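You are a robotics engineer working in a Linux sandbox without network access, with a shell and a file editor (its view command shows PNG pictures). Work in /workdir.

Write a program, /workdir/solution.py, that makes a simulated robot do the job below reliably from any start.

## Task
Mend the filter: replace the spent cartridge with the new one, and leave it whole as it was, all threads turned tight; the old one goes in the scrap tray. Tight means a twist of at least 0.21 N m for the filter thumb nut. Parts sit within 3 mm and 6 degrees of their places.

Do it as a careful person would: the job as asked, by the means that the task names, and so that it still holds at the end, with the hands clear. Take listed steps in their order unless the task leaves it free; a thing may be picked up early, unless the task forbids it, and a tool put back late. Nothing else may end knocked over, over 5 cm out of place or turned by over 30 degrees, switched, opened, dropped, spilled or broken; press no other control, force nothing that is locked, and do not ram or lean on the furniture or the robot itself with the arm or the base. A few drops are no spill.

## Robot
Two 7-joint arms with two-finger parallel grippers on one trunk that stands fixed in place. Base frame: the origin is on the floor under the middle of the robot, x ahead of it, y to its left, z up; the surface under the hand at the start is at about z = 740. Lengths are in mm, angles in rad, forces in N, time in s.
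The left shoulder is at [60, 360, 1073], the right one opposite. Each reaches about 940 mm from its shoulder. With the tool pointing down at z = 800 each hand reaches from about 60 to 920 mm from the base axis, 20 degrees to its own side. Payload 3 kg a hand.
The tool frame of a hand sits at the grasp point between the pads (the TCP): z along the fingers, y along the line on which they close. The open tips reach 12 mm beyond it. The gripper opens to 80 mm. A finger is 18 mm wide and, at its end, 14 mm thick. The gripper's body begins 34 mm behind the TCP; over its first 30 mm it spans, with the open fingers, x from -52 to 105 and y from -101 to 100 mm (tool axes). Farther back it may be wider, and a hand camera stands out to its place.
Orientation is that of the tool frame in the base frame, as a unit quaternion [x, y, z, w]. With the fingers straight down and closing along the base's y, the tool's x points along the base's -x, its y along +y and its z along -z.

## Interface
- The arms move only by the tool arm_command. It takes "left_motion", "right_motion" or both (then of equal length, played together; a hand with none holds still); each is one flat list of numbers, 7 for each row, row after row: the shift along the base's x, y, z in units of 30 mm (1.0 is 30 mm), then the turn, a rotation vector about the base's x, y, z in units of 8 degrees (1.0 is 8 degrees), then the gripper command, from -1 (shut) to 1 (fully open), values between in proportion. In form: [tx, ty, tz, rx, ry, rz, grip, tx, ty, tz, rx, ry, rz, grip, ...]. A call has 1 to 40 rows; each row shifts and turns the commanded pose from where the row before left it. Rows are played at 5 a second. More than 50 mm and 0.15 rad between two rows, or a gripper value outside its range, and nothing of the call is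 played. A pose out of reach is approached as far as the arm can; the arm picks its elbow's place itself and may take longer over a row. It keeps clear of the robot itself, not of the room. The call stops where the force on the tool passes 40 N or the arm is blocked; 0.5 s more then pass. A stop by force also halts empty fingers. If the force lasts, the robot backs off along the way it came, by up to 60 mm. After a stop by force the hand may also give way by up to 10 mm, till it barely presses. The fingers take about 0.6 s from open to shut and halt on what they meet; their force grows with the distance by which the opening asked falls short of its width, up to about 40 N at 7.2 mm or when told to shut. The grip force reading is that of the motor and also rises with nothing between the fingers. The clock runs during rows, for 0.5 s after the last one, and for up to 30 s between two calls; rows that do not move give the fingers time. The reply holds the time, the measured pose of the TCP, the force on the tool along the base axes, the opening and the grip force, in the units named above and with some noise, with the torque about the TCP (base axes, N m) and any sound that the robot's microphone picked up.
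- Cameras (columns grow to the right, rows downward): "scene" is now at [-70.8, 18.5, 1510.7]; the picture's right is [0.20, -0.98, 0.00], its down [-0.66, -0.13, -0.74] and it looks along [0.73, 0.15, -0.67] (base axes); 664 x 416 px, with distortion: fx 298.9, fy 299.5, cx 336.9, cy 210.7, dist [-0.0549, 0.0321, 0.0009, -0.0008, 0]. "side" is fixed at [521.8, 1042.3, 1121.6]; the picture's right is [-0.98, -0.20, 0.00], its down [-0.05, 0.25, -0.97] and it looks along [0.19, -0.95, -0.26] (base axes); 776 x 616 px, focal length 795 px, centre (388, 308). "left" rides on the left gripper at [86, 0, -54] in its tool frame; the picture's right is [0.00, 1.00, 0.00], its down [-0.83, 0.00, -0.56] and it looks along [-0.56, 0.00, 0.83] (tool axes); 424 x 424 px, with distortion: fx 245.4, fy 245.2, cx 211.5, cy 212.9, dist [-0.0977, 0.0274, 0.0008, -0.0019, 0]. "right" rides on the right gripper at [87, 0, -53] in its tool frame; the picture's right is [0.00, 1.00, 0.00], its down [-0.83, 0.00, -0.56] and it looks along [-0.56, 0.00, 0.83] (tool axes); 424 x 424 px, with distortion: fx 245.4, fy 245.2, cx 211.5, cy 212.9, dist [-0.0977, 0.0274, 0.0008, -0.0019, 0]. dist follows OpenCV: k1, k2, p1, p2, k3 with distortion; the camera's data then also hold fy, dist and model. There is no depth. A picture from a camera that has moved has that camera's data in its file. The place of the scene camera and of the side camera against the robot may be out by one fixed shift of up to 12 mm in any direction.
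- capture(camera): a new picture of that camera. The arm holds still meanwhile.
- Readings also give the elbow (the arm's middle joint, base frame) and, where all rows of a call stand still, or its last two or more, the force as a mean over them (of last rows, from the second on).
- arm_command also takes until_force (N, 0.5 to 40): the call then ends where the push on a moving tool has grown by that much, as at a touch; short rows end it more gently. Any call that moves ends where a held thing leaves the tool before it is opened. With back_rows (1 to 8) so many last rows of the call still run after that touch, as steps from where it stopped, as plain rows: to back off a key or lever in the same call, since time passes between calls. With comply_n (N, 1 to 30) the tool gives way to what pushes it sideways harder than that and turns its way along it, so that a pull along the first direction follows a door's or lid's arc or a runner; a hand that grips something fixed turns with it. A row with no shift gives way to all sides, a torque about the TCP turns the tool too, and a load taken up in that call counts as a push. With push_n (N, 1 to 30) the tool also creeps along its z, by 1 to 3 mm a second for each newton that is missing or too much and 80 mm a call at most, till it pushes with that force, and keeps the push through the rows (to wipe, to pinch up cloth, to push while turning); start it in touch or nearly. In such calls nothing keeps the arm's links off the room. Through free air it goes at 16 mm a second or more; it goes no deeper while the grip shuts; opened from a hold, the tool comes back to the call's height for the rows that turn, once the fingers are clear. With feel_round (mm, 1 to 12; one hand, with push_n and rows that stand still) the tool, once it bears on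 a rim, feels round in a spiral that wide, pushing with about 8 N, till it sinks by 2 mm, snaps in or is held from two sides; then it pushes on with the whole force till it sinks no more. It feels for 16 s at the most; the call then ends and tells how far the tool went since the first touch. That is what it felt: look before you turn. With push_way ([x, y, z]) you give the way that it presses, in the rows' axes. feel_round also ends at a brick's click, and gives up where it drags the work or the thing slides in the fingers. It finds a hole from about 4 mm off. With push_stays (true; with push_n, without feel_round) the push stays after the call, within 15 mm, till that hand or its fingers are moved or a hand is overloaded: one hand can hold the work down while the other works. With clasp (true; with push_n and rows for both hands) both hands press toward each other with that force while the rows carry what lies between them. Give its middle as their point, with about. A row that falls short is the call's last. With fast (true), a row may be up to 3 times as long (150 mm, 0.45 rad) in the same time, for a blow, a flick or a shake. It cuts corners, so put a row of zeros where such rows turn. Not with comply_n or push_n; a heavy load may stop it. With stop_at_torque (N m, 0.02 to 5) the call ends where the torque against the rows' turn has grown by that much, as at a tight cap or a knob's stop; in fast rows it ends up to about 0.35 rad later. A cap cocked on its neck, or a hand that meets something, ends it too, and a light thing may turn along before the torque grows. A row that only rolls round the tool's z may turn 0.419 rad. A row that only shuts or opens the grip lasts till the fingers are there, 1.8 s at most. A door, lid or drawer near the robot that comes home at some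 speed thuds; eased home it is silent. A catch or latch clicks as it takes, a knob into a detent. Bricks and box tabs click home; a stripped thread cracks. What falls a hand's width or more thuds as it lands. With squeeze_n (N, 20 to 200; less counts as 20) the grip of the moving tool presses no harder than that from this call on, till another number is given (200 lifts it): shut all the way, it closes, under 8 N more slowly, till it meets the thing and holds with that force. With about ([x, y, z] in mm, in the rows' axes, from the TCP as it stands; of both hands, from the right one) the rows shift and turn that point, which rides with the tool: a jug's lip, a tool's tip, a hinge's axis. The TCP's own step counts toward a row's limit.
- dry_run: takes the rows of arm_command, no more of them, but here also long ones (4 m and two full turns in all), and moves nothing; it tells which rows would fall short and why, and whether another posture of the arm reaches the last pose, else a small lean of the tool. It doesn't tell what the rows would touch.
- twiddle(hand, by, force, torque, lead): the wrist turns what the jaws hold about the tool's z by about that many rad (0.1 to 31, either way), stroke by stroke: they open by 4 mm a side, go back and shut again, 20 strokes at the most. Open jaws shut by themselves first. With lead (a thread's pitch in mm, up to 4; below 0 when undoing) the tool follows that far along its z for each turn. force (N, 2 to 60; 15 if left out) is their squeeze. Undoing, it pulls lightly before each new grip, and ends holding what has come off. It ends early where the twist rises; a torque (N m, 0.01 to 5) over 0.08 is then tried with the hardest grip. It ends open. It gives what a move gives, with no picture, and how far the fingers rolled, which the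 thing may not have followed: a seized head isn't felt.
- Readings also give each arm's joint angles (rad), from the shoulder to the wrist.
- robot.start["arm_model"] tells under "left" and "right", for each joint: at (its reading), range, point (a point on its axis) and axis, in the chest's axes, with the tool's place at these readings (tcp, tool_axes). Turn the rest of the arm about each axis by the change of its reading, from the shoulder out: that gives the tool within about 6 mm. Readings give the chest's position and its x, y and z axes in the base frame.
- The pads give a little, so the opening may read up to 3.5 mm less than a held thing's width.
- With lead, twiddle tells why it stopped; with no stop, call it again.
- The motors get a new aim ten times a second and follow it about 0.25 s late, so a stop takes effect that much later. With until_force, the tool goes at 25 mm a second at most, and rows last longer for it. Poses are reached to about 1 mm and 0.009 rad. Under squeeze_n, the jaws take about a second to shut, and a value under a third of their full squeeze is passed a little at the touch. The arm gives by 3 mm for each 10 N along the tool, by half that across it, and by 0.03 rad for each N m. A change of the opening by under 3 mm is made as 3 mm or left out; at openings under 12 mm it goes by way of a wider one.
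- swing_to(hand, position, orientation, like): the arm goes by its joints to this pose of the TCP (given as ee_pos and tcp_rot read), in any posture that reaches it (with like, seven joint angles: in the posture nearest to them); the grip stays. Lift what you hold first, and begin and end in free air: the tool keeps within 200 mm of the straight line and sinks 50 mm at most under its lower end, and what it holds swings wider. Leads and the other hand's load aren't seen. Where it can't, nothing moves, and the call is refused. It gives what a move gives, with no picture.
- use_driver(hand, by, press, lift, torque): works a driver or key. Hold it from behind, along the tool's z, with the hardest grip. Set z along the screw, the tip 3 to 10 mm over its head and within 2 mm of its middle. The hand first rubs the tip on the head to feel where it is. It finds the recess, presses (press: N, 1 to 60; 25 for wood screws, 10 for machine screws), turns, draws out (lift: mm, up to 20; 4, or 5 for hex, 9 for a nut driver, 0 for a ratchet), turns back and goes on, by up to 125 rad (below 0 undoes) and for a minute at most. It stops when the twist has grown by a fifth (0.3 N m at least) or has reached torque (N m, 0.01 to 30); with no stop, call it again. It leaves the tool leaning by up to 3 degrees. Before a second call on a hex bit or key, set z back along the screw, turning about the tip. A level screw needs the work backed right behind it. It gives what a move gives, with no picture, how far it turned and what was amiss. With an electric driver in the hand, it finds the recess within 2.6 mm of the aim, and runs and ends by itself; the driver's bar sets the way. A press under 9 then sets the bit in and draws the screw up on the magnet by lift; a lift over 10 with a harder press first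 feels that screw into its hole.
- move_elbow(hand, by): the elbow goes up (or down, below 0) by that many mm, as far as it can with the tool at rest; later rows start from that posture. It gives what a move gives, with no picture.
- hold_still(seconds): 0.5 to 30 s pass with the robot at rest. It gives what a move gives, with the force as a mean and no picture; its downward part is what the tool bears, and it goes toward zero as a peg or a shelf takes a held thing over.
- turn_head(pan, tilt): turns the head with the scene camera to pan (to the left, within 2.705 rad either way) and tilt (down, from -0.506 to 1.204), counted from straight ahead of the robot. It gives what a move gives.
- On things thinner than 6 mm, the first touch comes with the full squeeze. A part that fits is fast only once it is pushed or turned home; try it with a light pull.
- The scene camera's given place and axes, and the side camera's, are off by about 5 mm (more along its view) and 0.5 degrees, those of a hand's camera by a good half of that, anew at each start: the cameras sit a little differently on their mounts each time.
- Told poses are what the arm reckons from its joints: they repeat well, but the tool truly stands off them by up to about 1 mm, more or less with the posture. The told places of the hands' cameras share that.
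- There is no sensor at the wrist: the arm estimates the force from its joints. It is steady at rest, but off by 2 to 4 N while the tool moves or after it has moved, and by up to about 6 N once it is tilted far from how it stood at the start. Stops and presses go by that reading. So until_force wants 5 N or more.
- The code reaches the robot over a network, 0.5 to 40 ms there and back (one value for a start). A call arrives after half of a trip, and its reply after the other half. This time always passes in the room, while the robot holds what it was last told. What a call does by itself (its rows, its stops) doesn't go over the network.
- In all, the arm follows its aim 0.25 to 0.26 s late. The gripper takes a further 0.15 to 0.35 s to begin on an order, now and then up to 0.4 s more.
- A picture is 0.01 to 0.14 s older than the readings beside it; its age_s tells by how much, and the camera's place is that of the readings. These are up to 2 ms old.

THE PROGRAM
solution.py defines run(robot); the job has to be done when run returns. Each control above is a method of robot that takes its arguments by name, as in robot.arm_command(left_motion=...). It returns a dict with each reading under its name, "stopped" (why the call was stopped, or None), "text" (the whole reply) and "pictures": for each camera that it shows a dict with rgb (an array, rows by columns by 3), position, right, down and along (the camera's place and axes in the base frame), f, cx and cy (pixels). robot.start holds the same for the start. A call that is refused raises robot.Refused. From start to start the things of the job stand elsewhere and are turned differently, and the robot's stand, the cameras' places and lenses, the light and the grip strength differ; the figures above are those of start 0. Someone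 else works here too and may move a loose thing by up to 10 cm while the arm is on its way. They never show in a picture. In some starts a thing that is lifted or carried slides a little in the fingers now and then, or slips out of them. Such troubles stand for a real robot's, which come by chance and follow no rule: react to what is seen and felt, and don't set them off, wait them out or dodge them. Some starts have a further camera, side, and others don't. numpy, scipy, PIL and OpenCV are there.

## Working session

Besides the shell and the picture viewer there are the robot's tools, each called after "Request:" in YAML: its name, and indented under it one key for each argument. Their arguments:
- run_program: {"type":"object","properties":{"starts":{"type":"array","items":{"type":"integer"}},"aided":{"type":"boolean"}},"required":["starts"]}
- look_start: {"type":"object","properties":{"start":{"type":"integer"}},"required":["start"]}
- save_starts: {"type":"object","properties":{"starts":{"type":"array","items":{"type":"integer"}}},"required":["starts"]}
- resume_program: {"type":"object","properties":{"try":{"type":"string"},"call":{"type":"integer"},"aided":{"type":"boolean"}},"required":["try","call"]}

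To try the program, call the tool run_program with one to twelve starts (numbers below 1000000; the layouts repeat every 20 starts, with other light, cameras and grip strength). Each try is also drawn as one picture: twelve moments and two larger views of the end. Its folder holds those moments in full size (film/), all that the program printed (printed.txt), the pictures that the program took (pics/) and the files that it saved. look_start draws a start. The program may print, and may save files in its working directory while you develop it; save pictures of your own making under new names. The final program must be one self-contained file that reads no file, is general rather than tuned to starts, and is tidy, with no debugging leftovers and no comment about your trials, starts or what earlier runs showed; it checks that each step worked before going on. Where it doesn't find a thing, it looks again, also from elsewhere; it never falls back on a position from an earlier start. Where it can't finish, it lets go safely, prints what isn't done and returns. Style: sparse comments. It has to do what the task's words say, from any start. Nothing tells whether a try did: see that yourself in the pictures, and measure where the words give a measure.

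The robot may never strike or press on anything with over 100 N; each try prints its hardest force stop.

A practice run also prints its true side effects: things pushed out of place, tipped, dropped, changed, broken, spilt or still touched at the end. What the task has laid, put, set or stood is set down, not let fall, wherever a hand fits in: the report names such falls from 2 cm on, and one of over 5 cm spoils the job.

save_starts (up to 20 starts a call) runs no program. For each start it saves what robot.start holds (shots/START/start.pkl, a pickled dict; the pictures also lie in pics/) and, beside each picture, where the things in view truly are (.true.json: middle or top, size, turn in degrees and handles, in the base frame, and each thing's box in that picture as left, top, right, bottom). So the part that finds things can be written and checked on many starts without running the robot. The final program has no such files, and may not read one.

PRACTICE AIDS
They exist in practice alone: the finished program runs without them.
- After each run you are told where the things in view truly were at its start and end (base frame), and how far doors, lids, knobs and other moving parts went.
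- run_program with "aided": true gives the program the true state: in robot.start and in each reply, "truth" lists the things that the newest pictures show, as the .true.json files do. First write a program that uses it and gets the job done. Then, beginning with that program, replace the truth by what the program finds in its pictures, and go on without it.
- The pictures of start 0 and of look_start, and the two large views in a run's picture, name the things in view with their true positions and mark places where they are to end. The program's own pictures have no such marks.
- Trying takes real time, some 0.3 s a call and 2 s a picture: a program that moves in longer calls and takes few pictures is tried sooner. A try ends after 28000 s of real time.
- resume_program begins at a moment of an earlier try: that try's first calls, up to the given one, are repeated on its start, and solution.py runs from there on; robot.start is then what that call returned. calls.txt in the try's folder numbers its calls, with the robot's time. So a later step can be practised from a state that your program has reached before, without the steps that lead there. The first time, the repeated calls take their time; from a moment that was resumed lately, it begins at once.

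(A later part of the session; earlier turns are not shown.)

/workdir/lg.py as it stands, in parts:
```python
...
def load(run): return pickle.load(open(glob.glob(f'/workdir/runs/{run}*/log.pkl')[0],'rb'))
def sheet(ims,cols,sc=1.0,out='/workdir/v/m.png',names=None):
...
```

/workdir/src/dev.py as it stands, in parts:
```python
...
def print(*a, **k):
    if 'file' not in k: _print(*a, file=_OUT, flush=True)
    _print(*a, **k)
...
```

```bash
cd /workdir && sed -n 1,420p src/job.py
```

```text
# ---------------------------------------------------------------- the job

TIGHT = 0.25  # N m, a margin over the 0.21 that is asked for
Grasp = namedtuple('Grasp', 'cost at angles width axis')


def release_tilt(part, tilt):
    """The tool's tilt for letting go of a part that is upright at `tilt`, and how far the part then leans."""
    tall = part.height > 50
    chosen = np.clip(tilt, -50, 48 if tall else 22)
    if tall and abs(tilt - chosen) > 6:
        chosen = tilt - 90 * np.sign(tilt)
        return chosen, 90 if -50 <= chosen <= 22 else np.inf
    return chosen, abs(tilt - chosen)


class Job:
    def __init__(self, robot):
        self.robot = robot
        self.bench = Bench()
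        self.arms = [Arm(robot, 'left'), Arm(robot, 'right')]
        self.doubted = np.zeros(6)

    # ------------------------------------------------------------ getting about

    def travel(self, goal, angles):
        """Takes the tool to the goal, or as near over it as is clear. A load goes low and slowly."""
        arm = self.arm
        n = int(max(apart(goal, arm.at) / 20, np.max(np.abs(angles - arm.angles)) / 7)) + 2
        points, turns = np.linspace(arm.at, goal, n), np.linspace(arm.angles, angles, n)
        need = np.array([p[2] + self.bench.rise(arm.points(p, a), 13, 19) for p, a in zip(points, turns)])
        if need.max() > 1200:
            raise Setback('no clear way')
        need[1:], need[:-1] = np.maximum(need[1:], need[:-1]), np.maximum(need[:-1], need[1:])
        need = np.maximum(need, min(arm.at[2], goal[2]) if arm.part else points[:, 2])
        need[[0, -1]] = np.maximum(need[[0, -1]], points[[0, -1], 2])
        steps = np.arange(n)
        points[:, 2] = np.max(need - 25 * abs(steps[:, None] - steps), 1)
        if points[0, 2] > arm.at[2] + 1:
            arm.lift(points[0, 2] - arm.at[2], 15 if arm.part else 25)
        arm.follow(list(zip(points, turns))[1:], 33)

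    def retire(self):
        self.travel(np.array([330.0, 340.0 * self.arm.sign, 1150.0]), np.zeros(2))

    def use(self, arm, precisely=True):
        if arm is not self.arm:
            self.retire()
            self.arm = arm
        if precisely and arm.mount is None:
            self.calibrate()

    def peer(self, point, distance, slant, yaws=(0,)):
        """A picture of the point from that distance and slant, at the first yaw that leaves the hand clear."""
        arm, options = self.arm, []
        arm.opening = 80.0
        ways = [(yaw, 0) for yaw in yaws if yaw in arm.windings(point, yaw)]
        for yaw, tilt in ways + [(arm.bearing(point), tilt) for tilt in (10, 20, 30, 40, 50)]:
            off = np.radians(max(slant - tilt, min(slant, 28)))
            sight = Arm.CAMERA + distance * np.array([-np.sin(off), 0, np.cos(off)])
            at = point[:3] - orientation(yaw, tilt).apply(sight)
            rise = max(self.bench.rise(arm.points(at, (yaw, tilt)), 13, 19), 0)
            if arm.spans(at + rise * UP, (yaw, tilt), 8):
                options.append((rise + len(options) + 3 * tilt, at, np.array([yaw, tilt], float)))
        if not options:
            raise Setback(f'the {arm.side} hand can\'t get a look')
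        self.travel(*min(options, key=lambda option: option[0])[1:])
        return arm.look()

    def overview(self):
        return self.peer(self.bench.place(-90, 0), 470, 26)

    def scene(self):
        return View(self.robot.capture(camera='scene')['pictures']['scene'])

    # ------------------------------------------------------------ finding things

    def first_looks(self):
        yield self.scene()
        for self.arm in self.arms:
            yield self.peer(np.array([600.0, 120.0 * self.arm.sign, TABLE]), 500, 30)
            self.retire()
        for pan in (0.0, 0.5, -0.5):
            self.robot.turn_head(pan=pan, tilt=0.8)
            yield self.scene()

    def survey(self):
        bench = self.bench
        for self.arm in self.arms:
            self.retire()
        for view in self.first_looks():
            guess = best(bench.search(bench.head, view))
            if guess.score < POSSIBLE:
                continue
            self.use(min(self.arms, key=lambda arm: apart(arm.shoulder, guess.pose)), False)
            for shift in ([-90, 0, 0], [-110, 60, 0], [-110, -60, 0]):
                view = self.peer(guess.pose[:3] + shift, 490, 26)
                head = best(bench.search(bench.head, view, guess.pose))
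                board = best(bench.search(bench.board, view, guess.pose))
                tray = best(bench.search(bench.tray, view))
                if min(head.score, board.score, tray.score) > LIKELY:
                    bench.put_head(head.pose)
                    bench.board.pose, bench.tray.pose = board.pose, tray.pose
                    new = best(bench.search(bench.new, view))
                    bench.new.pose = new.pose if new.score > LIKELY else None
                    self.use(min(self.arms, key=self.stretch))
                    return
        raise Stuck('the filter, its board or the scrap tray was not found')

    def stretch(self, arm):
        """How far the arm would have to reach to do the whole job; a tilted tool reaches farther."""
        things = ((self.bench.head, 0), (self.bench.tray, 80), (self.bench.new, 60))
        return max(apart(arm.shoulder, thing.pose) - gain for thing, gain in things if thing.pose is not None)

    def calibrate(self):
        """Finds how the hand's camera sits on its mount, from pictures of the filter from several sides."""
        arm, bench = self.arm, self.bench
        for _ in range(3):
            views = []
            for yaw, distance in ((0, 200), (65, 200), (65, 135), (0, 135), (-75, 135), (-75, 200)):
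                slant = np.degrees(np.arcsin(Arm.CAMERA[0] / distance))
                yaw += 0.3 * arm.bearing(bench.head.pose)
                views.append(self.peer(np.r_[bench.head.pose[:2], 890], distance, slant, [yaw]))
                if len(views) == 1:
                    bench.track(bench.head, views[0], 2)
            tops = [part for part in bench.stack[-1:] if part is bench.nut]

            def model(x):
                for view in views:
                    view.remount(x[:6])
                edges = outline(bench.head.shape, views, x[6:12])
                for part in tops:
                    edges += outline(part.shape, views, np.r_[x[6:8], part.pose[2] + x[12], UP])
                return edges
            x = settle(model, np.r_[np.zeros(6), bench.head.pose, 0], [3, 3, 3, .01, .01, .01, 5, 5, 0, .1, .1, 0, .3],
                       (12, 10, 8, 6, 4, 3, 2.5, 2.5))
            model(x)
            if min(agreement(bench.head.shape, view, x[6:12])[0] for view in views) > POSSIBLE:
                arm.mount = x[:6]
                bench.put_head(np.r_[x[6:9], unit(x[9:12])])
                return
            bench.refresh(self.overview())
        raise Stuck('the filter can\'t be seen well enough')

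    def examine(self, part, guess):
        """Two close looks at a part that lies loose; sets its pose if they agree."""
        bench = self.bench
        for _ in range(3):
            views = [self.peer(guess, 150 + part.height, 16)]
            matches = bench.search(part, views[0], guess)
            if best(matches).score < POSSIBLE:
                return False
            moved, guess = apart(matches[0].pose, guess), matches[0].pose
            if moved > 45:
                continue
            part.pose = guess
            views.append(self.peer(guess, 112 + 0.8 * part.height, 44, (0, 30, -30, 60, -60, 90, -90)))
            views = [bench.unexplained(view, part) for view in views]
            matches = [m for m in matches if apart(m.pose, guess) < 30] + bench.search(part, views[1], guess, 30)
            match = self.weigh(part, views, matches)
            if match.score > LIKELY and min(agreement(part.shape, view, match.pose)[0] for view in views) > POSSIBLE:
                part.pose = match.pose
                return True
            part.pose = None
        return False

    def weigh(self, part, views, matches):
        """Of several readings of a part, the one that all views bear out best; it may lean on something."""
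        resting = []
        for _, pose in matches:
            score, fitted = refine(part, views, pose, np.add(part.spread(pose), [0, 0, 0.7, 0, 0, 0]))
            fitted[2] = pose[2]
            resting.append(Match(score, fitted))
        resting.sort(key=lambda m: -m.score)
        plain, odd = resting[0], []
        for _, pose in resting[:4]:
            score, pose = refine(part, views, pose, [10, 10, 10, .4, .4, .4], (12, 10, 8, 6, 4, 3, 2.5))
            differs = abs(lean_of(pose) - lean_of(plain.pose)) > 7 or abs(pose[2] - plain.pose[2]) > 5
            if differs and self.bench.propped(part, pose):
                odd.append(Match(score - 0.07, pose))
        return best([plain, *odd])

    def veiled(self, view):
        """Whether the plate's yellow is dulled, as it is behind the bowl."""
        head, blue = self.bench.head.pose, view.shade(colour(blue=1), 1.2)
        near = azimuth(view.eye - head[:3])
        disc = np.r_[head[:2], self.bench.plate.seat - 3] + 17 * heading(near + np.arange(-80, 81, 10))
        base = [np.r_[head[:2], BASE] + 55 * way for way in heading(near + np.arange(-60, 61, 10))]
        return np.median(blue[view.where(np.array(base))]) - np.median(blue[view.where(disc)]) < 0.8

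    def height_on_rod(self, part, views):
        """The best match of a part that is threaded on the rod; its seat is favoured."""
        rises = np.arange(0, ROD_TOP + part.height / 2 - part.seat + 1)
        poses = self.bench.seated(part) + rises[:, None] * np.eye(6)[2]
        scores = np.mean([agreement(part.shape, view, poses) for view in views], 0)
        k = np.argmax(scores + 0.03 * (rises == 0))
        return Match(scores[k], poses[k])

    def examine_rod(self, part):
        """Looks at the filter from three sides; sets the part's pose if it is on the rod."""
        bench, views = self.bench, []
        for yaw, distance, slant in ((-55, 210, 30), (55, 190, 34), (0, 145, 38)):
            views.append(self.peer(np.r_[bench.head.pose[:2], 890], distance, slant, [yaw]))
            if len(views) == 1 and not bench.track(bench.head, views[0], 2):
                bench.refresh(self.overview())
                raise Setback('the filter is not where it was')
            part.pose = self.height_on_rod(part, views).pose
        head = refine(bench.head, views, bench.head.pose, bench.head.spread(bench.head.pose))
        if head.score < POSSIBLE:
            raise Setback('the filter is not where it was')
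        bench.put_head(head.pose)
        if part is bench.bowl:
            part.pose = self.seat_bowl() if sum(self.veiled(view) for view in views) > 1 else None
        else:
            match = self.height_on_rod(part, views)
            part.pose = match.pose if match.score > POSSIBLE else None
        return part.pose is not None

    def seat_bowl(self):
        """Feels for the top of the clear bowl. If it hangs on the rod's tip, centres it and lets it down."""
        arm, bench, bowl = self.arm, self.bench, self.bench.bowl
        seated = bowl.pose = bench.seated(bowl)
        top, axis = seated[2] + bowl.height / 2, seated[:3] * [1, 1, 0]
        for across in (0, 90, 0, 90, 0):
            angles = np.array([arm.bearing(seated) - across * arm.sign, 0])
            spot = axis - 18 * heading(angles[0]) + (top + 12 - 8) * UP
            self.travel(spot + 105 * UP, angles)
            arm.jaws(6)
            excess = arm.lower(spot, 5) - 8
            arm.lift(30)
            arm.jaws(80)
            if excess < 3:
                return seated if excess > -4 else None
            grip = axis + (seated[2] + bowl.grips[0]) * UP
            arm.follow([(np.r_[axis[:2], arm.at[2]], angles)])
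            arm.lower(grip + excess * UP, 5)
            arm.jaws(0, 20)
            arm.lower(grip, 1.5)
            arm.jaws(80)
            arm.lift(50)
        raise Setback('the bowl hangs askew on the rod')

    def lookouts(self):
        """Pictures that between them cover the table."""
        yield self.overview()
        for back, left in ((-260, 0), (-260, 280), (-260, -280), (60, -250), (60, 250), (-100, 450), (-100, -450), (250, -300)):
            point = self.bench.place(back, left)
            if apart(self.arm.shoulder, point) > 850:
                self.use(min(self.arms, key=lambda arm: apart(arm.shoulder, point)), False)
            yield self.peer(point, 380, 22)

    def locate(self, part, goal):
        """Finds a part afresh, with the hand that is then to move it toward the goal."""
        bench = self.bench
        if part in bench.stack:
            self.use(self.arm_for(bench.seated(part), part.tilt))
            if self.examine_rod(part):
                return
            bench.stack.remove(part)
        for count, view in enumerate(self.lookouts()):
            bench.refresh(view)
            guesses = [] if part.pose is None else [part.pose]
            part.pose = None
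            for score, pose in bench.search(part, view):
                if score > POSSIBLE and all(apart(pose, other) > 40 for other in guesses):
                    guesses.append(pose)
            for guess in guesses[:2]:
                self.use(self.arm_for(guess, part.tilt, goal))
                if self.examine(part, guess):
                    return
            if count == 0:
                self.use(self.arm_for(bench.seated(part), 0))
                if self.examine_rod(part):
                    bench.stack.append(part)
                    return
        raise Setback(f'the {part.name} was not found')

    def arm_for(self, point, tilt, goal=None):
        """The arm in use, unless only the other one gets to the point, or on from there to the goal."""
        def gets_to(arm, target):
            return target is None or arm.spans(target[:3] + 20 * UP, (arm.bearing(target), tilt * 0.6), 5)
        return max(self.arms, key=lambda arm: (gets_to(arm, point), gets_to(arm, goal), arm is self.arm))

    # ------------------------------------------------------------ taking

    def yaw_cost(self, point, yaw, tilt):
        return abs(yaw - self.arm.bearing(point) * abs(tilt) / 70) / 6

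    def grasps(self, part):
        """Ways to take a part where it lies, those first from which it can best be stood up."""
        arm, found = self.arm, []
        for axis in (part.pose[3:], -part.pose[3:])[:1 + part.two_ended]:
            lean = lean_of(np.r_[part.pose[:3], axis])
            level = lean < 12 or lean > 155
            yaws = np.arange(-180, 180, 15.0) if level else azimuth(axis) + np.array([0, 180])
            for yaw in [y for each in yaws for y in arm.windings(part.pose, each)]:
                if lean > 155:
                    at = part.pose[:3] + part.grips[0] * UP
                    cost = 400 + self.yaw_cost(part.pose, yaw, 0)
                    found += [Grasp(cost, at, np.array([yaw, 0.0]), 2 * part.radius, axis)] * (not part.two_ended)
                    continue
                for tilt in (0, 45, -45, 20, -20, -35, -50):
                    upright_at = tilt + np.degrees(np.arctan2(axis @ heading(yaw), axis[2])) * (lean > 12)
                    last_tilt, last_lean = release_tilt(part, upright_at)
                    width, height = part.width, np.interp(abs(upright_at), (0, 45), part.grips)
                    if part.height < 50 and lean > 12:
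                        width, height = 2 * part.radius, np.mean(part.profile[part.profile[:, 0] > part.radius - 1, 1])
                    elif abs(upright_at) > 70:
                        height *= 0.3
                    cost = 3 * last_lean + abs(last_tilt - part.tilt) + abs(tilt) / 4 + self.yaw_cost(part.pose, yaw, tilt)
                    found.append(Grasp(cost, part.pose[:3] + height * axis, np.array([yaw, tilt], float), width, axis))
        return sorted((g for g in found if np.isfinite(g.cost)), key=lambda g: g.cost)

    def choose_grasp(self, part):
        arm, lean = self.arm, lean_of(part.pose)
        for grasp in self.grasps(part):
            if not arm.spans(grasp.at, grasp.angles):
                continue
            for opening in (min(grasp.width + 26, 80), grasp.width + 12):
                rise = self.bench.rise(arm.points(grasp.at, grasp.angles, opening), 4, 2, part)
                if rise < (2.5 if lean < 12 and part.height < 50 else 8):
                    at = grasp.at + max(rise, 0) * UP
                    if arm.reaches([(at + 70 * UP, grasp.angles), (at, grasp.angles)]):
                        return grasp._replace(at=at), opening
                    break
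        return None, None

    def confirm(self, part):
        """Checks that a part is still there, unless a fresh search has already refuted that doubt."""
        thing = self.bench.head if part in self.bench.stack else part
        if apart(thing.pose, self.doubted) < 3:
            return
        view = self.arm.look(close=thing is part)
        seen = refine(thing, [view], thing.pose, [5, 5, 0, 0, 0, 0])
        if view.share(thing) > 0.7 and (seen.score < 0.4 or apart(seen.pose, thing.pose) > 4):
            self.doubted = thing.pose.copy()
            raise Setback(f'the {thing.name} has moved')

    def take(self, part):
        arm, bench = self.arm, self.bench
        if part is bench.nut and part in bench.stack:
            return self.unscrew()
        grasp, opening = self.choose_grasp(part)
        if grasp is None:
            return self.make_room(part)
        arm.opening = opening
        self.travel(grasp.at + max(part.height - 30, 45) * UP, grasp.angles)
        self.confirm(part)
        if arm.lower(grasp.at, 5) > 3:
            raise Setback(f'the hand met something at the {part.name}')
        if part not in bench.stack:
            self.confirm(part)
        if abs(arm.jaws(0) - grasp.width + 1) > 4:
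            raise Setback(f'the fingers missed the {part.name}')
        part.pose[3:] = grasp.axis
        self.lifted(part)
        if abs(self.upright_tilt()) > 150:
            self.turn_over()

    def turn_over(self):
        """Passes the held part to the other hand, which takes it by its other end."""
        giver, part = self.arm, self.arm.part
        taker, = (arm for arm in self.arms if arm is not giver)
        yaws = {giver: -90.0 * giver.sign, taker: 0.0}

        def pose(arm, distance, bank):
            return np.array([430.0, distance * arm.sign, 985.0]), np.array([yaws[arm], 0, -bank * arm.sign])
        for self.arm in (giver, taker):
            self.travel(pose(self.arm, 220, 0)[0], np.array([yaws[self.arm], 0]))
        try:
            taker.opening = min(part.width + 26, 80)
            giver.follow([pose(giver, 160, 90), pose(giver, giver.hold[2], 90)], 25)
            taker.follow([pose(taker, 160, 90), pose(taker, part.grips[0] + 35, 90)], 25)
            if taker.follow([pose(taker, part.grips[0], 90)], 5, until_force=12) or abs(taker.jaws(0) - part.width) > 5:
                taker.jaws(80)
                raise Setback(f'the {part.name} could not be passed on')
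            part.pose = turned(giver.turn, giver.hold, giver.at)
            taker.grasp(part)
            part.pose = None
            giver.jaws(80)
        finally:
            self.arm, idle = (giver, taker) if giver.part else (taker, giver)
            for arm in (idle, self.arm):
                arm.unbank(pose(arm, 160, 90), pose(arm, 220, 0))
            self.arm, busy = idle, self.arm
            self.use(busy, False)

    def lifted(self, part):
        self.arm.grasp(part)
        part.pose = None
        if part in self.bench.stack:
            self.bench.stack.remove(part)

    def make_room(self, part):
        """Moves the nearest loose part away if it keeps the hand from this one."""
        near = [p for p in self.bench.loose() if p is not part and apart(p.pose, part.pose) < 140]
        for other in sorted(near, key=lambda p: apart(p.pose, part.pose)):
            if self.examine(other, other.pose) and self.choose_grasp(other)[0] is not None:
                self.take(other)
                self.set_aside()
                break
        raise Setback(f'there was no room to take the {part.name}')

    def grip_nut(self):
        arm, bench = self.arm, self.bench
        at = np.r_[bench.head.pose[:2], bench.nut.pose[2] + bench.nut.grips[0]]
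        arm.opening = 48.0
        self.travel(at, np.array([arm.bearing(at) - 30 * arm.sign, 0]))
        if arm.lower(at, 5) > 3:
            raise Setback('the hand met something at the thumb nut')

    def unscrew(self):
        arm, nut = self.arm, self.bench.nut
        self.grip_nut()
        for force in (30, 30, 30, 40, 50, 60):
            stopped = arm.twiddle(by=-31.0, force=force, lead=-1.25)
            if stopped:
```

```bash
cd /workdir && sed -n '421,$p' src/job.py; cat src/dev.py; cat drops1.py; cat lg.py
```

```text
                break
        if 'come off' not in (stopped or '') or abs(arm.jaws(0) - nut.width) > 4:
            raise Setback('the thumb nut did not come off')
        nut.pose = np.r_[arm.at - nut.grips[0] * UP, UP]
        self.lifted(nut)

    # ------------------------------------------------------------ putting down

    def upright_tilt(self):
        return np.degrees(np.arctan2(-self.arm.hold[3], -self.arm.hold[5]))

    def placing(self, spots, level):
        """A pose of the tool that puts the held part down on one of the spots."""
        arm, part = self.arm, self.arm.part
        tilt, lean = release_tilt(part, self.upright_tilt())
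        for spot in spots:
            def cost(yaw):
                axis = orientation(yaw, tilt).apply(arm.hold[3:])
                return abs(azimuth(axis)) if lean == 90 else self.yaw_cost(spot, yaw, tilt)
            for yaw in sorted((y for each in np.arange(-180, 180, 15.0) for y in arm.windings(spot, each)), key=cost)[:12]:
                angles = np.array([yaw, tilt])
                pose = turned(orientation(*angles), arm.hold)
                at = np.r_[spot[:2], level + part.rest(lean_of(pose))] - pose[:3]
                if (self.bench.rise(arm.points(at, angles, part.width + 20, False), 6, 0) < 0.5
                        and arm.reaches([(at + 60 * UP, angles), (at, angles)])):
                    return at, angles
        return None, None

    def set_down(self, at, angles):
        arm, part = self.arm, self.arm.part
        self.travel(at, angles)
        if not 0 < arm.lower(at - (8 + arm.slid) * UP, 1.5) < 36 + arm.slid:
            raise Setback(f'the {part.name} did not come to stand')
        self.let_go()

    def let_go(self):
        arm, part = self.arm, self.arm.part
        part.pose = turned(arm.turn, arm.hold, arm.at)
        arm.jaws(min(arm.reading('gripper_width') + 26, 80))
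        arm.lift(max(self.bench.rise(arm.points(arm.at, arm.angles), 20, 15), 15), 10)

    def free_spots(self, part):
        """Bare places on the table before the board that both hands reach, the handiest first."""
        bench = self.bench
        spots = np.array([bench.place(back, left) for back in (-180, -210, -240, -270) for left in range(-330, 331, 15)])
        room = [(bench.head.pose, 200), (bench.tray.pose, 170)]
        room += [(p.pose, 90 if max(p.height, part.height) < 50 else 155) for p in bench.loose()]
        cost = apart(spots, bench.head.pose) + sum(6 * np.maximum(wanted - apart(spots, at), 0) for at, wanted in room)
        cost += sum(4 * np.maximum(apart(spots, arm.shoulder) - 740, 0) for arm in self.arms)
        if part.height < 50 and bench.bowl in bench.stack:
            cost += 6 * np.maximum(155 - apart(spots, spots[cost.argmin()]), 0)
        return spots[np.argsort(cost)][:40:4]

    def set_aside(self):
        at, angles = self.placing(self.free_spots(self.arm.part), TABLE)
        if at is None:
            raise Stuck(f'there is no place for the {self.arm.part.name}')
        self.set_down(at, angles)

    def scrap(self):
        arm, bench = self.arm, self.bench
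        for _ in range(3):
            aim = bench.tray.pose[:3].copy()
            at, angles = self.placing([aim, aim + 15 * unit(arm.at - aim)], TRAY_FLOOR)
            if at is None:
                break
            self.travel(at - 110 * heading(angles[0]) + 70 * UP, angles)
            bench.track(bench.tray, arm.look(), 8)
            if apart(bench.tray.pose, aim) < 1:
                return self.set_down(at, angles)
        self.set_aside()

    # ------------------------------------------------------------ building up

    def check_hold(self):
        """Measures how far the part has slid down in the fingers."""
        arm, part = self.arm, self.arm.part
        turn = Rot.from_quat(arm.reading('tcp_rot'))
        slides = np.arange(-2, part.height / 2 + 12 + turn.apply(arm.hold[:3])[2] + part.tilt / 9, 0.5)
        if len(slides) < 12:
            return
        poses = turned(turn, arm.hold, arm.reading('ee_pos')) - slides[:, None] * np.eye(6)[2]
        scores = agreement(part.shape[:1], arm.look(close=True), poses)
        if scores.max() > max(POSSIBLE, scores[slides <= 2].max() + 0.06):
            arm.slid += slides[scores.argmax()]
            arm.hold[:3] -= slides[scores.argmax()] * turn.inv().apply(UP)

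    def over_rod(self, angles, foot):
        """Where the TCP is when the held part's foot is on the rod's axis at that height."""
        pose = turned(orientation(*angles), self.arm.hold)
        return np.r_[self.bench.head.pose[:2], foot + self.arm.part.height / 2] - pose[:3]

    def fit(self):
        """Threads the held part onto the rod."""
        arm, bench, part = self.arm, self.bench, self.arm.part
        seat = part.seat - part.height / 2 + 8 * (part is bench.nut)
        for yaw in sorted(np.arange(-90, 91, 15.0), key=lambda y: self.yaw_cost(bench.head.pose, y, part.tilt)):
            angles = np.array([yaw, part.tilt], float)
            low, high = self.over_rod(angles, seat), self.over_rod(angles, ROD_TOP + 20)
            if (bench.rise(arm.points(low, angles, part.width + 20, False), 2, 0) < 3
                    and arm.reaches([(high, angles), (low, angles)])):
                break
        else:
            self.set_aside()
            raise Setback(f'the {arm.side} hand can\'t bring the {part.name} to the rod')
        self.travel(high - 3.4 * part.tilt * heading(yaw), angles)
        self.check_hold()
        bench.track(bench.head, arm.look(), 1.5)
        self.travel(self.over_rod(angles, ROD_TOP + 20), angles)
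        if part.tilt:
            self.check_hold()
        arm.follow([(self.over_rod(angles, ROD_TOP + 8), angles)], 10)
        for attempt in range(4):
            if not arm.lower(np.r_[arm.at[:2], self.over_rod(angles, seat - 12 - arm.slid)[2]], 2.5):
                raise Setback(f'the {part.name} did not come to rest on the filter')
            if self.foot() > seat + 3:
                self.check_hold()
            if self.foot() < seat + 4 or attempt == 3:
                break
            arm.send([[0] * 6] * 3, push_n=10, feel_round=5, push_way=[0, 0, -1])
            arm.adopt(arm.reply)
            arm.lift(1)
        if self.foot() > (seat + 9 if part is bench.bowl else ROD_TOP - 6):
            raise Setback(f'the {part.name} did not go onto the rod')
        bench.stack.append(part)
        self.let_go()

    def foot(self):
        arm = self.arm
        return turned(arm.turn, arm.hold, arm.at)[2] - arm.part.height / 2

    def run_down(self):
        """Screws the nut on until it bears; True if it is then at its seat."""
        arm, nut = self.arm, self.bench.nut
        self.grip_nut()
        for _ in range(5):
            if arm.twiddle(by=31.0, force=30, lead=1.25, torque=0.33):
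                break
        arm.jaws(50)
        if not self.examine_rod(nut):
            raise Setback('the thumb nut is not on the rod')
        return nut.pose[2] - nut.seat <= 2

    def twist(self):
        """Rolls the tool a little clockwise and returns the torque that it then feels."""
        self.arm.send([[0, 0, 0, 0, 0, -2.5 / 8]])
        return self.arm.reading('torque')[2]

    def pull_tight(self):
        """A last firm stroke; True if the nut resists it with more than the twist that the task asks for."""
        arm = self.arm
        self.grip_nut()
        idle = np.mean([self.twist() for _ in range(8)][1:])
        arm.jaws(0, 200)
        felt = [self.twist() - idle for _ in range(6)]
        while len(felt) < 14 and np.mean(felt[-5:]) < TIGHT:
            felt.append(self.twist() - idle)
        arm.jaws(50)
        arm.adopt(arm.reply)
        return np.mean(felt[-5:]) >= TIGHT

    # ------------------------------------------------------------ the steps

    def recover(self, setback=None):
        """Gets the hand empty and clear."""
        arm = self.arm
        if arm.part:
            return self.set_aside()
        slip = isinstance(setback, Slip)
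        arm.jaws(80 if slip else min(max(arm.opening, arm.reading('gripper_width') + 16), 80))
        arm.lift(max(min(990 - arm.at[2], 150), 0), 15)
        if slip and apart(arm.at, self.bench.head.pose) < 50:
            self.bench.stack.append(setback.part)

    def persist(self, step, *parts):
        """Repeats a step until it reports that it is done."""
        trouble = None
        for _ in range(12):
            try:
                if trouble:
                    self.recover(trouble)
                trouble = None
                if step(*parts):
                    return
            except Setback as setback:
                trouble = setback
                print('Setback:', setback)
        raise Stuck(trouble or 'it does not stay in place')

    def take_off(self, part):
        bench = self.bench
        self.locate(part, None)
        if part not in bench.stack and lean_of(part.pose) < 5 and apart(part.pose, bench.head.pose) > 150:
            return True
        self.take(part)
        upright = abs(self.upright_tilt() - part.tilt) < 3
        self.set_aside()
        return upright

    def throw_out(self, part):
        self.locate(part, self.bench.tray.pose)
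        if part not in self.bench.stack and self.bench.in_tray(part):
            return True
        self.take(part)
        self.scrap()

    def put_on(self, part):
        bench = self.bench
        self.locate(part, bench.seated(part))
        if part in bench.stack and part.pose[2] - part.seat < (12 if part is bench.nut else 3):
            return True
        ready = part not in bench.stack and lean_of(part.pose) < 4
        self.take(part)
        if ready and abs(self.upright_tilt() - part.tilt) < 3:
            self.fit()
        else:
            self.set_aside()

    def screw_on(self, part):
        if not self.put_on(part):
            return False
        if self.run_down():
            return self.pull_tight()
        self.persist(self.take_off, part)
        self.persist(self.take_off, self.bench.bowl)
        self.persist(self.put_on, self.bench.bowl)
        return False

    def steps(self):
        b = self.bench
        return [('take off the thumb nut', self.take_off, b.nut), ('take off the bowl', self.take_off, b.bowl),
                ('take off the pressure plate', self.take_off, b.plate),
                ('put the spent cartridge in the scrap tray', self.throw_out, b.spent),
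                ('fit the new cartridge', self.put_on, b.new), ('fit the pressure plate', self.put_on, b.plate),
                ('fit the bowl', self.put_on, b.bowl), ('screw the thumb nut tight', self.screw_on, b.nut),
                ('see that the spent cartridge is still in the tray', self.throw_out, b.spent)]

    def finish(self):
        """Leaves the hand empty and out of the way."""
        for _ in range(2):
            try:
                if self.arm.part or self.arm.opening < 20:
                    self.recover()
                return self.retire()
            except (Setback, Stuck, self.robot.Refused) as error:
                print('While clearing the hand:', error)


def run(robot):
    job = Job(robot)
    todo = job.steps()
    try:
        job.survey()
        while todo:
            job.persist(*todo[0][1:])
            todo.pop(0)
        print('The filter has its new cartridge and is tight; the spent one is in the scrap tray.')
    except (Setback, Stuck, robot.Refused) as error:
        print(f'Stopped, because {error}. Not done:', '; '.join(name for name, _, _ in todo))
    job.finish()


# ================================================================ development harness
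import pickle, sys, traceback, time, random
np.set_printoptions(precision=1, suppress=True, linewidth=200)
_T, _LOG, _J = {}, [], {}
_NM = {'thumb nut': 'filter thumb nut', 'bowl': 'filter bowl', 'board': 'filter parts board'}
def _truth(th): return _T.get(_NM.get(th.name, th.name))
def _err(th, pose=None):
    pose = th.pose if pose is None else pose
    if pose is None: return f'{th.name}: none'
    t = _truth(th); s = f'{th.name} {pose[:3]} lean {lean_of(pose):.0f} az {azimuth(pose[3:]):.0f}'
    return s + (f" err {pose[:3] - t['centre']} true tilt {t['tilt']}" if t else '')
def _clock():
    j = _J['job']; return max(a.reply['clock'] for a in j.arms)
_OUT = None
def _say(*a): print(f'[{_clock():6.0f}]', *a, file=_OUT, flush=True)
_print = print
def print(*a, **k):
    if 'file' not in k: _print(*a, file=_OUT, flush=True)
    _print(*a, **k)
class _Robot:
    def __init__(s, r): s._r = r; s.Refused = r.Refused; s.start = r.start; s.drop = None
    def __getattr__(s, n):
        f = getattr(s._r, n)
        def g(**k):
            if n == 'arm_command' and s.drop is not None and _J['job'].arm.part:
                arm = _J['job'].arm; key = arm.side + '_motion'; rows = np.reshape(k[key], (-1, 7))
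                d = np.cumsum(np.linalg.norm(rows[:, :3], axis=1) * 30)
                if d[-1] > s.drop and 'until_force' not in k:
                    i = int(np.searchsorted(d, s.drop)); rows = rows[:i + 3].copy(); w = (arm.reading('gripper_width') + 12) / 40 - 1
                    rows[max(i - 1, 0):, 6] = min(w, 1); s.drop = None
                    r = f(**{key: rows.ravel().tolist()}); r['stopped'] = 'the held thing left the tool'; _say('INJECTED drop of', arm.part.name, r[arm.side + '_ee_pos'])
                    return r
                s.drop -= d[-1]
            r = f(**k)
            for t in r.get('truth', []): _T[t['name']] = t
            if n == 'capture':
                fr = sys._getframe(1); tags = []
                while fr and len(tags) < 6:
                    if fr.f_code.co_name not in ('look', 'peer', 'w', 'persist', 'run', '_run'): tags.append(fr.f_code.co_name + (':' + fr.f_locals['part'].name if getattr(fr.f_locals.get('part'), 'name', None) else ''))
                    fr = fr.f_back
                j = _J['job']; b = j.bench
                _LOG.append(dict(tag=' '.join(tags[:2]), pic=r['pictures'][k['camera']], truth=r.get('truth'), all=dict(_T), w=float(j.arm.reading('gripper_width')), hand=k['camera'], mount=j.arm.mount,
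                                 p=j.arm.reading('ee_pos'), q=j.arm.reading('tcp_rot'), hold=j.arm.hold, clock=_clock(), stack=[p.name for p in b.stack],
                                 poses={t.name: None if t.pose is None else t.pose.copy() for t in (b.board, b.head, b.tray, *b.parts)}))
            elif n == 'dry_run':
                if 'every row' not in r['text']: _say('  dry:', r['text'][:110].replace('\n', ' '))
            elif (r.get('stopped') and 'as was asked' not in r['stopped']) or 'heard' in r.get('text', ''):
                h = _J['job'].arm.side; _say('  stop:', n, r['stopped'], r[h + '_ee_pos'], r[h + '_ft_force'], [l for l in r['text'].split('\n') if 'heard' in l])
            return r
        return g
def _wrap(cls, name, show):
    f = getattr(cls, name)
    def w(self, *a, **k):
        r = f(self, *a, **k); m = show(self, r, *a)
        if m: _say(name, m)
        return r
    setattr(cls, name, w)
_wrap(Job, 'calibrate', lambda j, r: f'{j.arm.side} {j.arm.mount[:3]} {np.degrees(j.arm.mount[3:]).round(2).tolist()} {_err(j.bench.head)}')
_wrap(Job, 'examine', lambda j, r, p, g: f'#{len(_LOG)} {r} {_err(p)}')
_wrap(Job, 'weigh', lambda j, r, p, v, m: f'  {r.score:.2f} lean {lean_of(r.pose):.0f}')
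_wrap(Job, 'examine_rod', lambda j, r, p: f'#{len(_LOG)} {r} {_err(p)} head {j.bench.head.pose[:2]}')
_wrap(Job, 'height_on_rod', lambda j, r, p, v: f'  {r.score:.2f} rise {r.pose[2] - p.seat:.0f}' if len(v) == 3 else None)
_wrap(Job, 'choose_grasp', lambda j, r, p: f'  {j.arm.side} ' + ('none' if r[0] is None else f'{r[0].at} {r[0].angles} open {r[1]:.0f}'))
_wrap(Job, 'check_hold', lambda j, r: f'  {j.arm.hold[:3]} {j.upright_tilt():.1f}' + (f" true {j.arm.turn.inv().apply(_truth(j.arm.part)['centre'] - j.arm.reading('ee_pos'))}" if _T else ''))
_wrap(Job, 'placing', lambda j, r, *a: f'  {r[0]} {r[1]}')
_wrap(Arm, 'lower', lambda a, r, g, s: f'  above {r:.1f} z {a.at[2]:.1f} F {a.reading("ft_force")}' if r else None)
_wrap(Job, 'twist', lambda j, r: _J.setdefault('tw', []).append(round(float(r), 2)))
_wrap(Job, 'pull_tight', lambda j, r: f"{r} {_J.pop('tw')}")
_wrap(Job, 'turn_over', lambda j, r: f'{j.arm.side} {j.arm.hold}')
_lifted = Job.lifted
def _lift(self, part):
    _lifted(self, part); n = _J.setdefault('n', {}); n[part.name] = n.get(part.name, 0) + 1
    self.robot.drop = _J['rng'].uniform(*_DROPS[part.name, n[part.name]]) if (part.name, n[part.name]) in _DROPS else None
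Job.lifted = _lift
_DROPS = {}
_run = run
def run(robot):
    global _OUT; _OUT = open('dev.txt', 'w')
    init = Job.__init__
    def keep(self, r): init(self, r); _J['job'] = self
    Job.__init__ = keep; _J['rng'] = random.Random(str(robot.start['left_ee_pos']) + str(_DROPS))
    for t in robot.start.get('truth', []): _T[t['name']] = t
    t0 = time.process_time()
    try: _run(_Robot(robot))
    except Exception: print(traceback.format_exc()[-1500:])
    finally:
        pickle.dump(_LOG, open('log.pkl', 'wb')); print('cpu', round(time.process_time() - t0), 'pics', len(_LOG))
        sys.stdout.flush()
_DROPS.update({('thumb nut',1):(30,90),('pressure plate',1):(50,110),('bowl',1):(130,200),('spent cartridge',1):(130,190)})
import pickle, glob, cv2, numpy as np, sys
def load(run): return pickle.load(open(glob.glob(f'/workdir/runs/{run}*/log.pkl')[0],'rb'))
def sheet(ims,cols,sc=1.0,out='/workdir/v/m.png',names=None):
    L=[]
    for k,im in enumerate(ims):
        if im.dtype!=np.uint8: im=np.clip(im,0,255).astype(np.uint8)
        if im.ndim==2: im=np.dstack([im]*3)
        im=cv2.resize(im,None,fx=sc,fy=sc,interpolation=cv2.INTER_AREA if sc<1 else cv2.INTER_CUBIC).copy()
        if names: cv2.putText(im,names[k],(3,12),0,0.4,(0,255,255),1)
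        L.append(im)
    h=max(i.shape[0] for i in L); w=max(i.shape[1] for i in L)
    W=np.zeros((h*((len(L)+cols-1)//cols),w*min(cols,len(L)),3),np.uint8)
    for k,i in enumerate(L): W[k//cols*h:k//cols*h+i.shape[0],k%cols*w:k%cols*w+i.shape[1]]=i
    cv2.imwrite(out,W[...,::-1])
```

```bash
cd /workdir && cat dv.py && ls runs && python -c "
from lg import *
L=load('016_start13')
for i in range(35,46): print(i,L[i]['tag'],L[i]['all']['spent cartridge']['centre'],L[i]['all']['spent cartridge']['tilt'])
sheet([L[i]['pic']['rgb'] for i in range(35,44)],3,1.0,names=[str(i) for i in range(35,44)])
"
```

```text
import sys; sys.path.insert(0,'/workdir/src')
from lg import *
import time
np.set_printoptions(precision=2,suppress=True,linewidth=200)
def draw(rgb,items,sc=3,crop=True,gamma=0.7):
    im=(255*(rgb/255.)**gamma).astype(np.uint8)
    im=cv2.resize(im,None,fx=sc,fy=sc,interpolation=cv2.INTER_CUBIC); pts=[]
    for v,p,e in items:
        for px,n,l,s in zip(e.pixel[0],e.normal[0],e.length[0],np.broadcast_to(e.outer,e.length.shape)[0]):
            if l>0 and abs(px).max()<2000:
                c=(px+0.5)*sc-0.5; cv2.circle(im,tuple(np.rint(c).astype(int)),1,(0,255,0) if s else (0,200,255),-1); pts.append(c)
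    if crop and pts:
        a=np.clip(np.min(pts,0)-30,0,im.shape[1]-40).astype(int); b=(np.maximum(np.max(pts,0)+30,a+40)).astype(int)
        im=im[a[1]:b[1],a[0]:b[0]]
    return im
002_start0
003_start0
004_start0
005_start0
006_start1
006_start2
006_start3
006_start4
007_start1
008_start1
009_start1
010_start1
011_start1
011_start5
012_start1
012_start5
013_start10
013_start11
013_start12
013_start5
013_start6
013_start7
013_start8
013_start9
014_start7
015_start12
016_start13
016_start14
016_start15
016_start16
35 examine_rod:spent cartridge locate:spent cartridge [756.0, 90.0, 828.0] 0
36 confirm:spent cartridge take:spent cartridge [756.0, 90.0, 828.0] 0
37 overview lookouts [596.0, 199.0, 761.0] 90
38 examine:spent cartridge locate:spent cartridge [596.0, 199.0, 761.0] 90
39 examine:spent cartridge locate:spent cartridge [596.0, 199.0, 761.0] 90
40 examine:spent cartridge locate:spent cartridge [596.0, 199.0, 761.0] 90
41 examine:spent cartridge locate:spent cartridge [596.0, 199.0, 761.0] 90
42 examine:spent cartridge locate:spent cartridge [596.0, 199.0, 761.0] 90
43 examine:spent cartridge locate:spent cartridge [596.0, 199.0, 761.0] 90
44 examine_rod:spent cartridge locate:spent cartridge [596.0, 199.0, 761.0] 90
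45 examine_rod:spent cartridge locate:spent cartridge [596.0, 199.0, 761.0] 90
```

View /workdir/v/m.png

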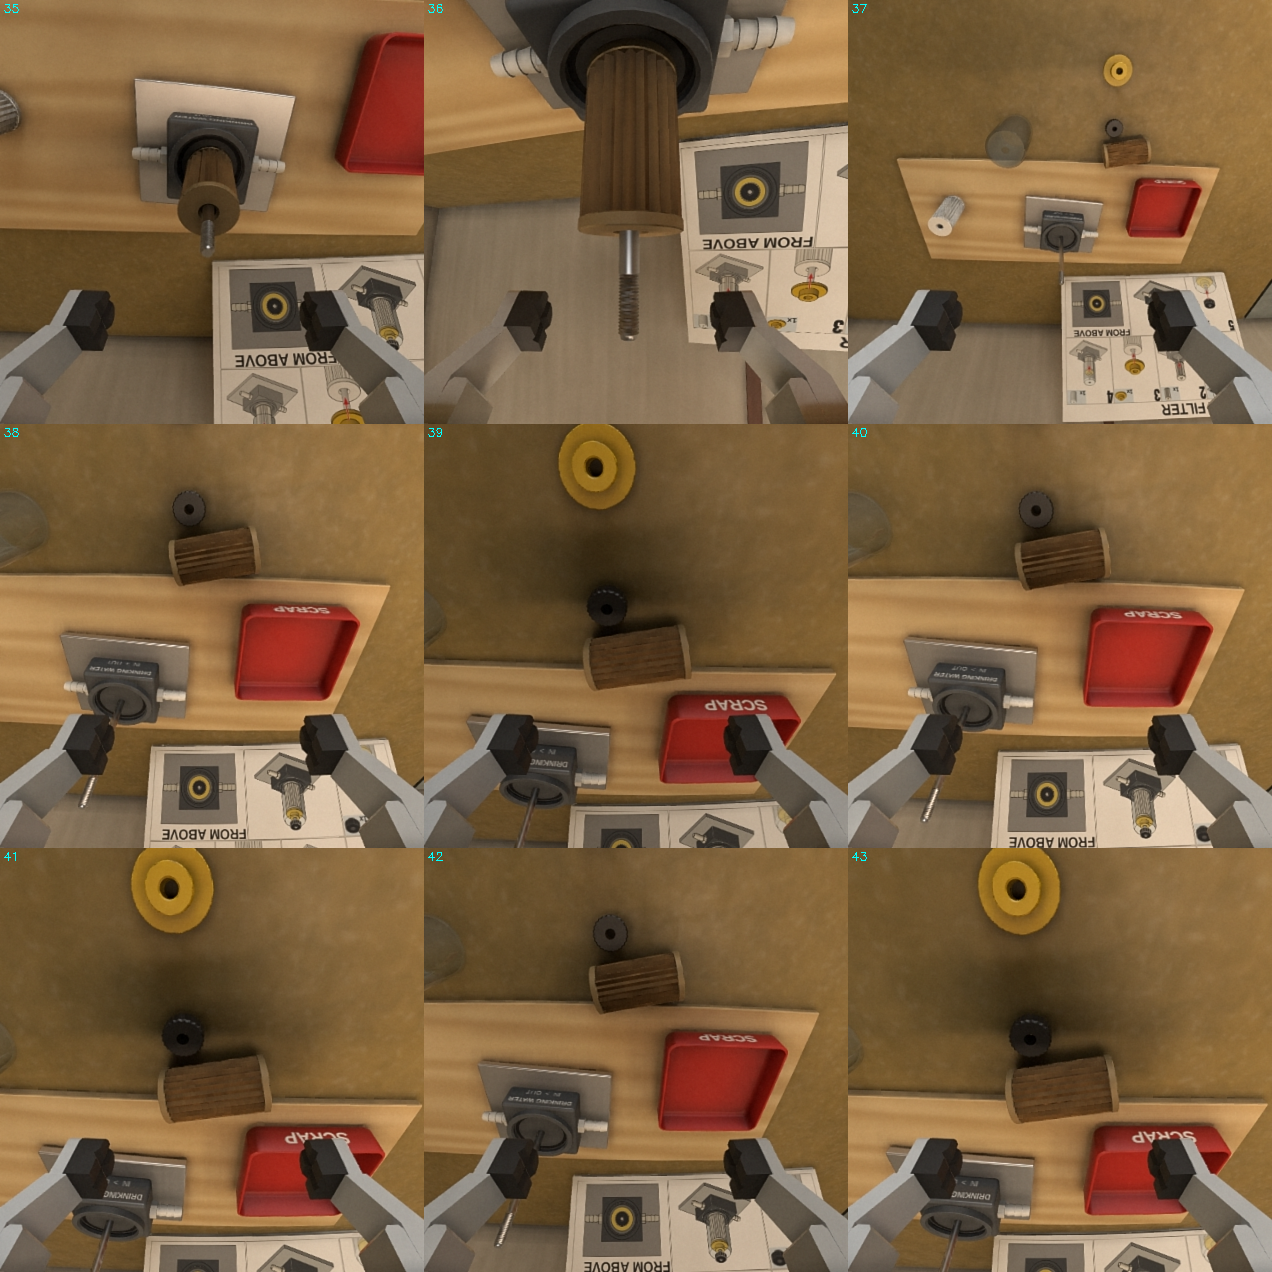

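```bash
cd /workdir && cat > t23.py <<'E'
from lg import *
import os
for r in sorted(os.listdir('runs')):
    if not os.path.exists(f'runs/{r}/log.pkl') or r<'011': continue
    L=load(r+'' if False else r)
    L=pickle.load(open(f'runs/{r}/log.pkl','rb'))
    out=[]
    for i,e in enumerate(L):
        if 'spent' in e['tag'] and 'examine:' in e['tag'] or ('lookouts' in e['tag'] and e['all'].get('spent cartridge',{}).get('centre',[0,0,900])[2]<800):
            t=e['all']['spent cartridge']; out.append(f"{i}{e['tag'][0]}:{t['centre'][2]:.0f}/{t['tilt']}")
    print(r,len(L),' '.join(out)[:400])
E
python t23.py; cat t9.py | head -50
```

```text
011_start1 102 21o:790/0 22e:790/0 23e:790/0 24o:790/0 34o:790/0 42o:790/0 47o:790/0 52o:790/0 57o:790/0 62o:790/0 67o:790/0 72o:790/0 77o:790/0 82o:790/0 87o:790/0 92o:790/0 97o:790/0
011_start5 72 21o:790/0 22e:790/0 23e:790/0 24o:790/0 28o:790/0 32o:790/0 36o:790/0 40o:790/0 44o:790/0 48o:790/0 52o:790/0 56o:790/0 60o:790/0 64o:790/0 68o:790/0
012_start1 70 21o:790/0 22e:790/0 23e:790/0 24o:790/0 36o:790/0 47o:790/0 57o:790/0
012_start5 95 21o:790/0 22e:790/0 23e:790/0 24e:790/0 25e:790/0 26o:790/0 38o:790/0 49o:790/0 54o:790/0 57o:790/0 62o:790/0 65o:790/0 68o:790/0 73o:790/0 76o:790/0 81o:790/0 84o:790/0 87o:790/0 92o:790/0
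013_start10 69 21o:790/0 22e:790/0 23e:790/0 24o:790/0 36o:790/0 46o:790/0 56o:790/0
013_start11 78 24o:790/0 25e:790/0 26e:790/0 27o:790/0 39o:790/0 49o:790/0 59o:790/0 64o:790/0
013_start12 80 24o:790/0 25e:790/0 26e:790/0 27o:790/0 39o:790/0 50o:790/0 60o:790/0 65o:790/0
013_start5 69 21o:790/0 22e:790/0 23e:790/0 24o:790/0 36o:790/0 46o:790/0 56o:790/0
013_start6 80 27o:790/0 28e:790/0 29e:790/0 30o:790/0 42o:790/0 52o:790/0 57o:790/0 67o:790/0
013_start7 69 21o:790/0 22e:790/0 23e:790/0 24o:790/0 35o:790/0 46o:790/0 56o:790/0
013_start8 93 21o:790/0 22e:790/0 23e:790/0 24o:790/0 39o:790/0 44o:790/0 47o:790/0 52o:790/0 57o:790/0 60o:790/0 70o:790/0 80o:790/0
013_start9 76 24o:790/0 25e:790/0 26e:790/0 27o:790/0 32o:790/0 43o:790/0 53o:790/0 63o:790/0
016_start13 334 37o:761/90 38e:761/90 39e:761/90 40e:761/90 41e:761/90 42e:761/90 43e:761/90 47l:761/90 48e:761/90 49e:761/90 50e:761/90 51e:761/90 54o:761/90 55e:761/90 56e:761/90 57e:761/90 58e:761/90 59e:761/90 60e:761/90 64l:761/90 65e:761/90 66e:761/90 67e:761/90 68e:761/90 69e:761/90 70e:761/90 71l:761/90 72l:761/90 73e:761/90 74e:761/90 75e:761/90 76e:761/90 77e:761/90 78e:761/90 79l:761/90 80e:761/90 81l:
016_start14 221 
016_start15 119 
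016_start16 25 
from dv import *
from core import *
from collections import defaultdict
CAL=pickle.load(open('cal.pkl','rb'))
NM={'thumb nut':'filter thumb nut','bowl':'filter bowl'}
R=defaultdict(list); F=defaultdict(list); bad=[]
for run in sys.argv[1:]:
    L=load(run); B=Bench(); A=L[8]['all']
    B.head.pose=np.r_[CAL[run][6:8],749,heading(CAL[run][9])]
    b=L[-1]['all']['filter parts board']; B.board.pose=np.r_[b['centre'][:2],740,heading(b['yaw'])]
    b=A['scrap tray']; B.tray.pose=np.r_[b['centre'][:2],749,heading(b['yaw'])]
    for i,e in enumerate(L):
        if e['tag'].split()[0] not in ('far','left','slip','survey','near','done') or 'scene' in e['tag']: continue
        v=View(e['pic'],CAL[run][:6],e['w']); now={t['name']:t for t in e['truth']}
        for P in B.parts:
            t=e['all'][NM.get(P.name,P.name)]; c=np.array(t['centre'])
            t0=time.time(); M=B.search(P,v); dt=time.time()-t0
            px=v.pixel(v.local(c)); vis=c[2]<800 and 25<px[0]<400 and 25<px[1]<250
            true=[m for m in M if np.linalg.norm(m.pose[:3]-c)<15]; false=[m for m in M if apart(m.pose,c)>30]
            if vis:
                m=best(true); 
                if m.pose is None: print('MISS',run,i,e['tag'],P.name); bad.append(draw(e['pic']['rgb'],outline(P.shape,[v],np.r_[c,UP]),2)); continue
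                lean=lean_of(m.pose); ok=abs(lean-t['tilt'])<10
                sec=best([k for k in true if abs(lean_of(k.pose)-lean)>10 or k.pose[3:]@m.pose[3:]<0.5]).score
                R[P.name].append((m.score,sec,apart(m.pose,c),ok,np.linalg.norm(v.eye-c),dt))
            f=best(false)
            F[P.name].append(f.score)
            if f.score>0.55: bad.append(draw(e['pic']['rgb'],outline(P.shape,[v],f.pose),2)); cv2.putText(bad[-1],f'{P.name[:5]} {f.score:.2f}',(2,12),0,0.45,(255,255,0),1)
for k in R:
    print(k,'false',np.percentile(F[k],[50,90,100]))
    print('   ',' '.join(f'{a:.2f}/{b:.2f}{"" if ok else "!"}@{d:.0f}({err:.0f})' for a,b,err,ok,d,dt in R[k]), 'time',np.max([r[-1] for r in R[k]]).round(1))
if bad: sheet([b[:260,:260] for b in bad[:40]],8)
```

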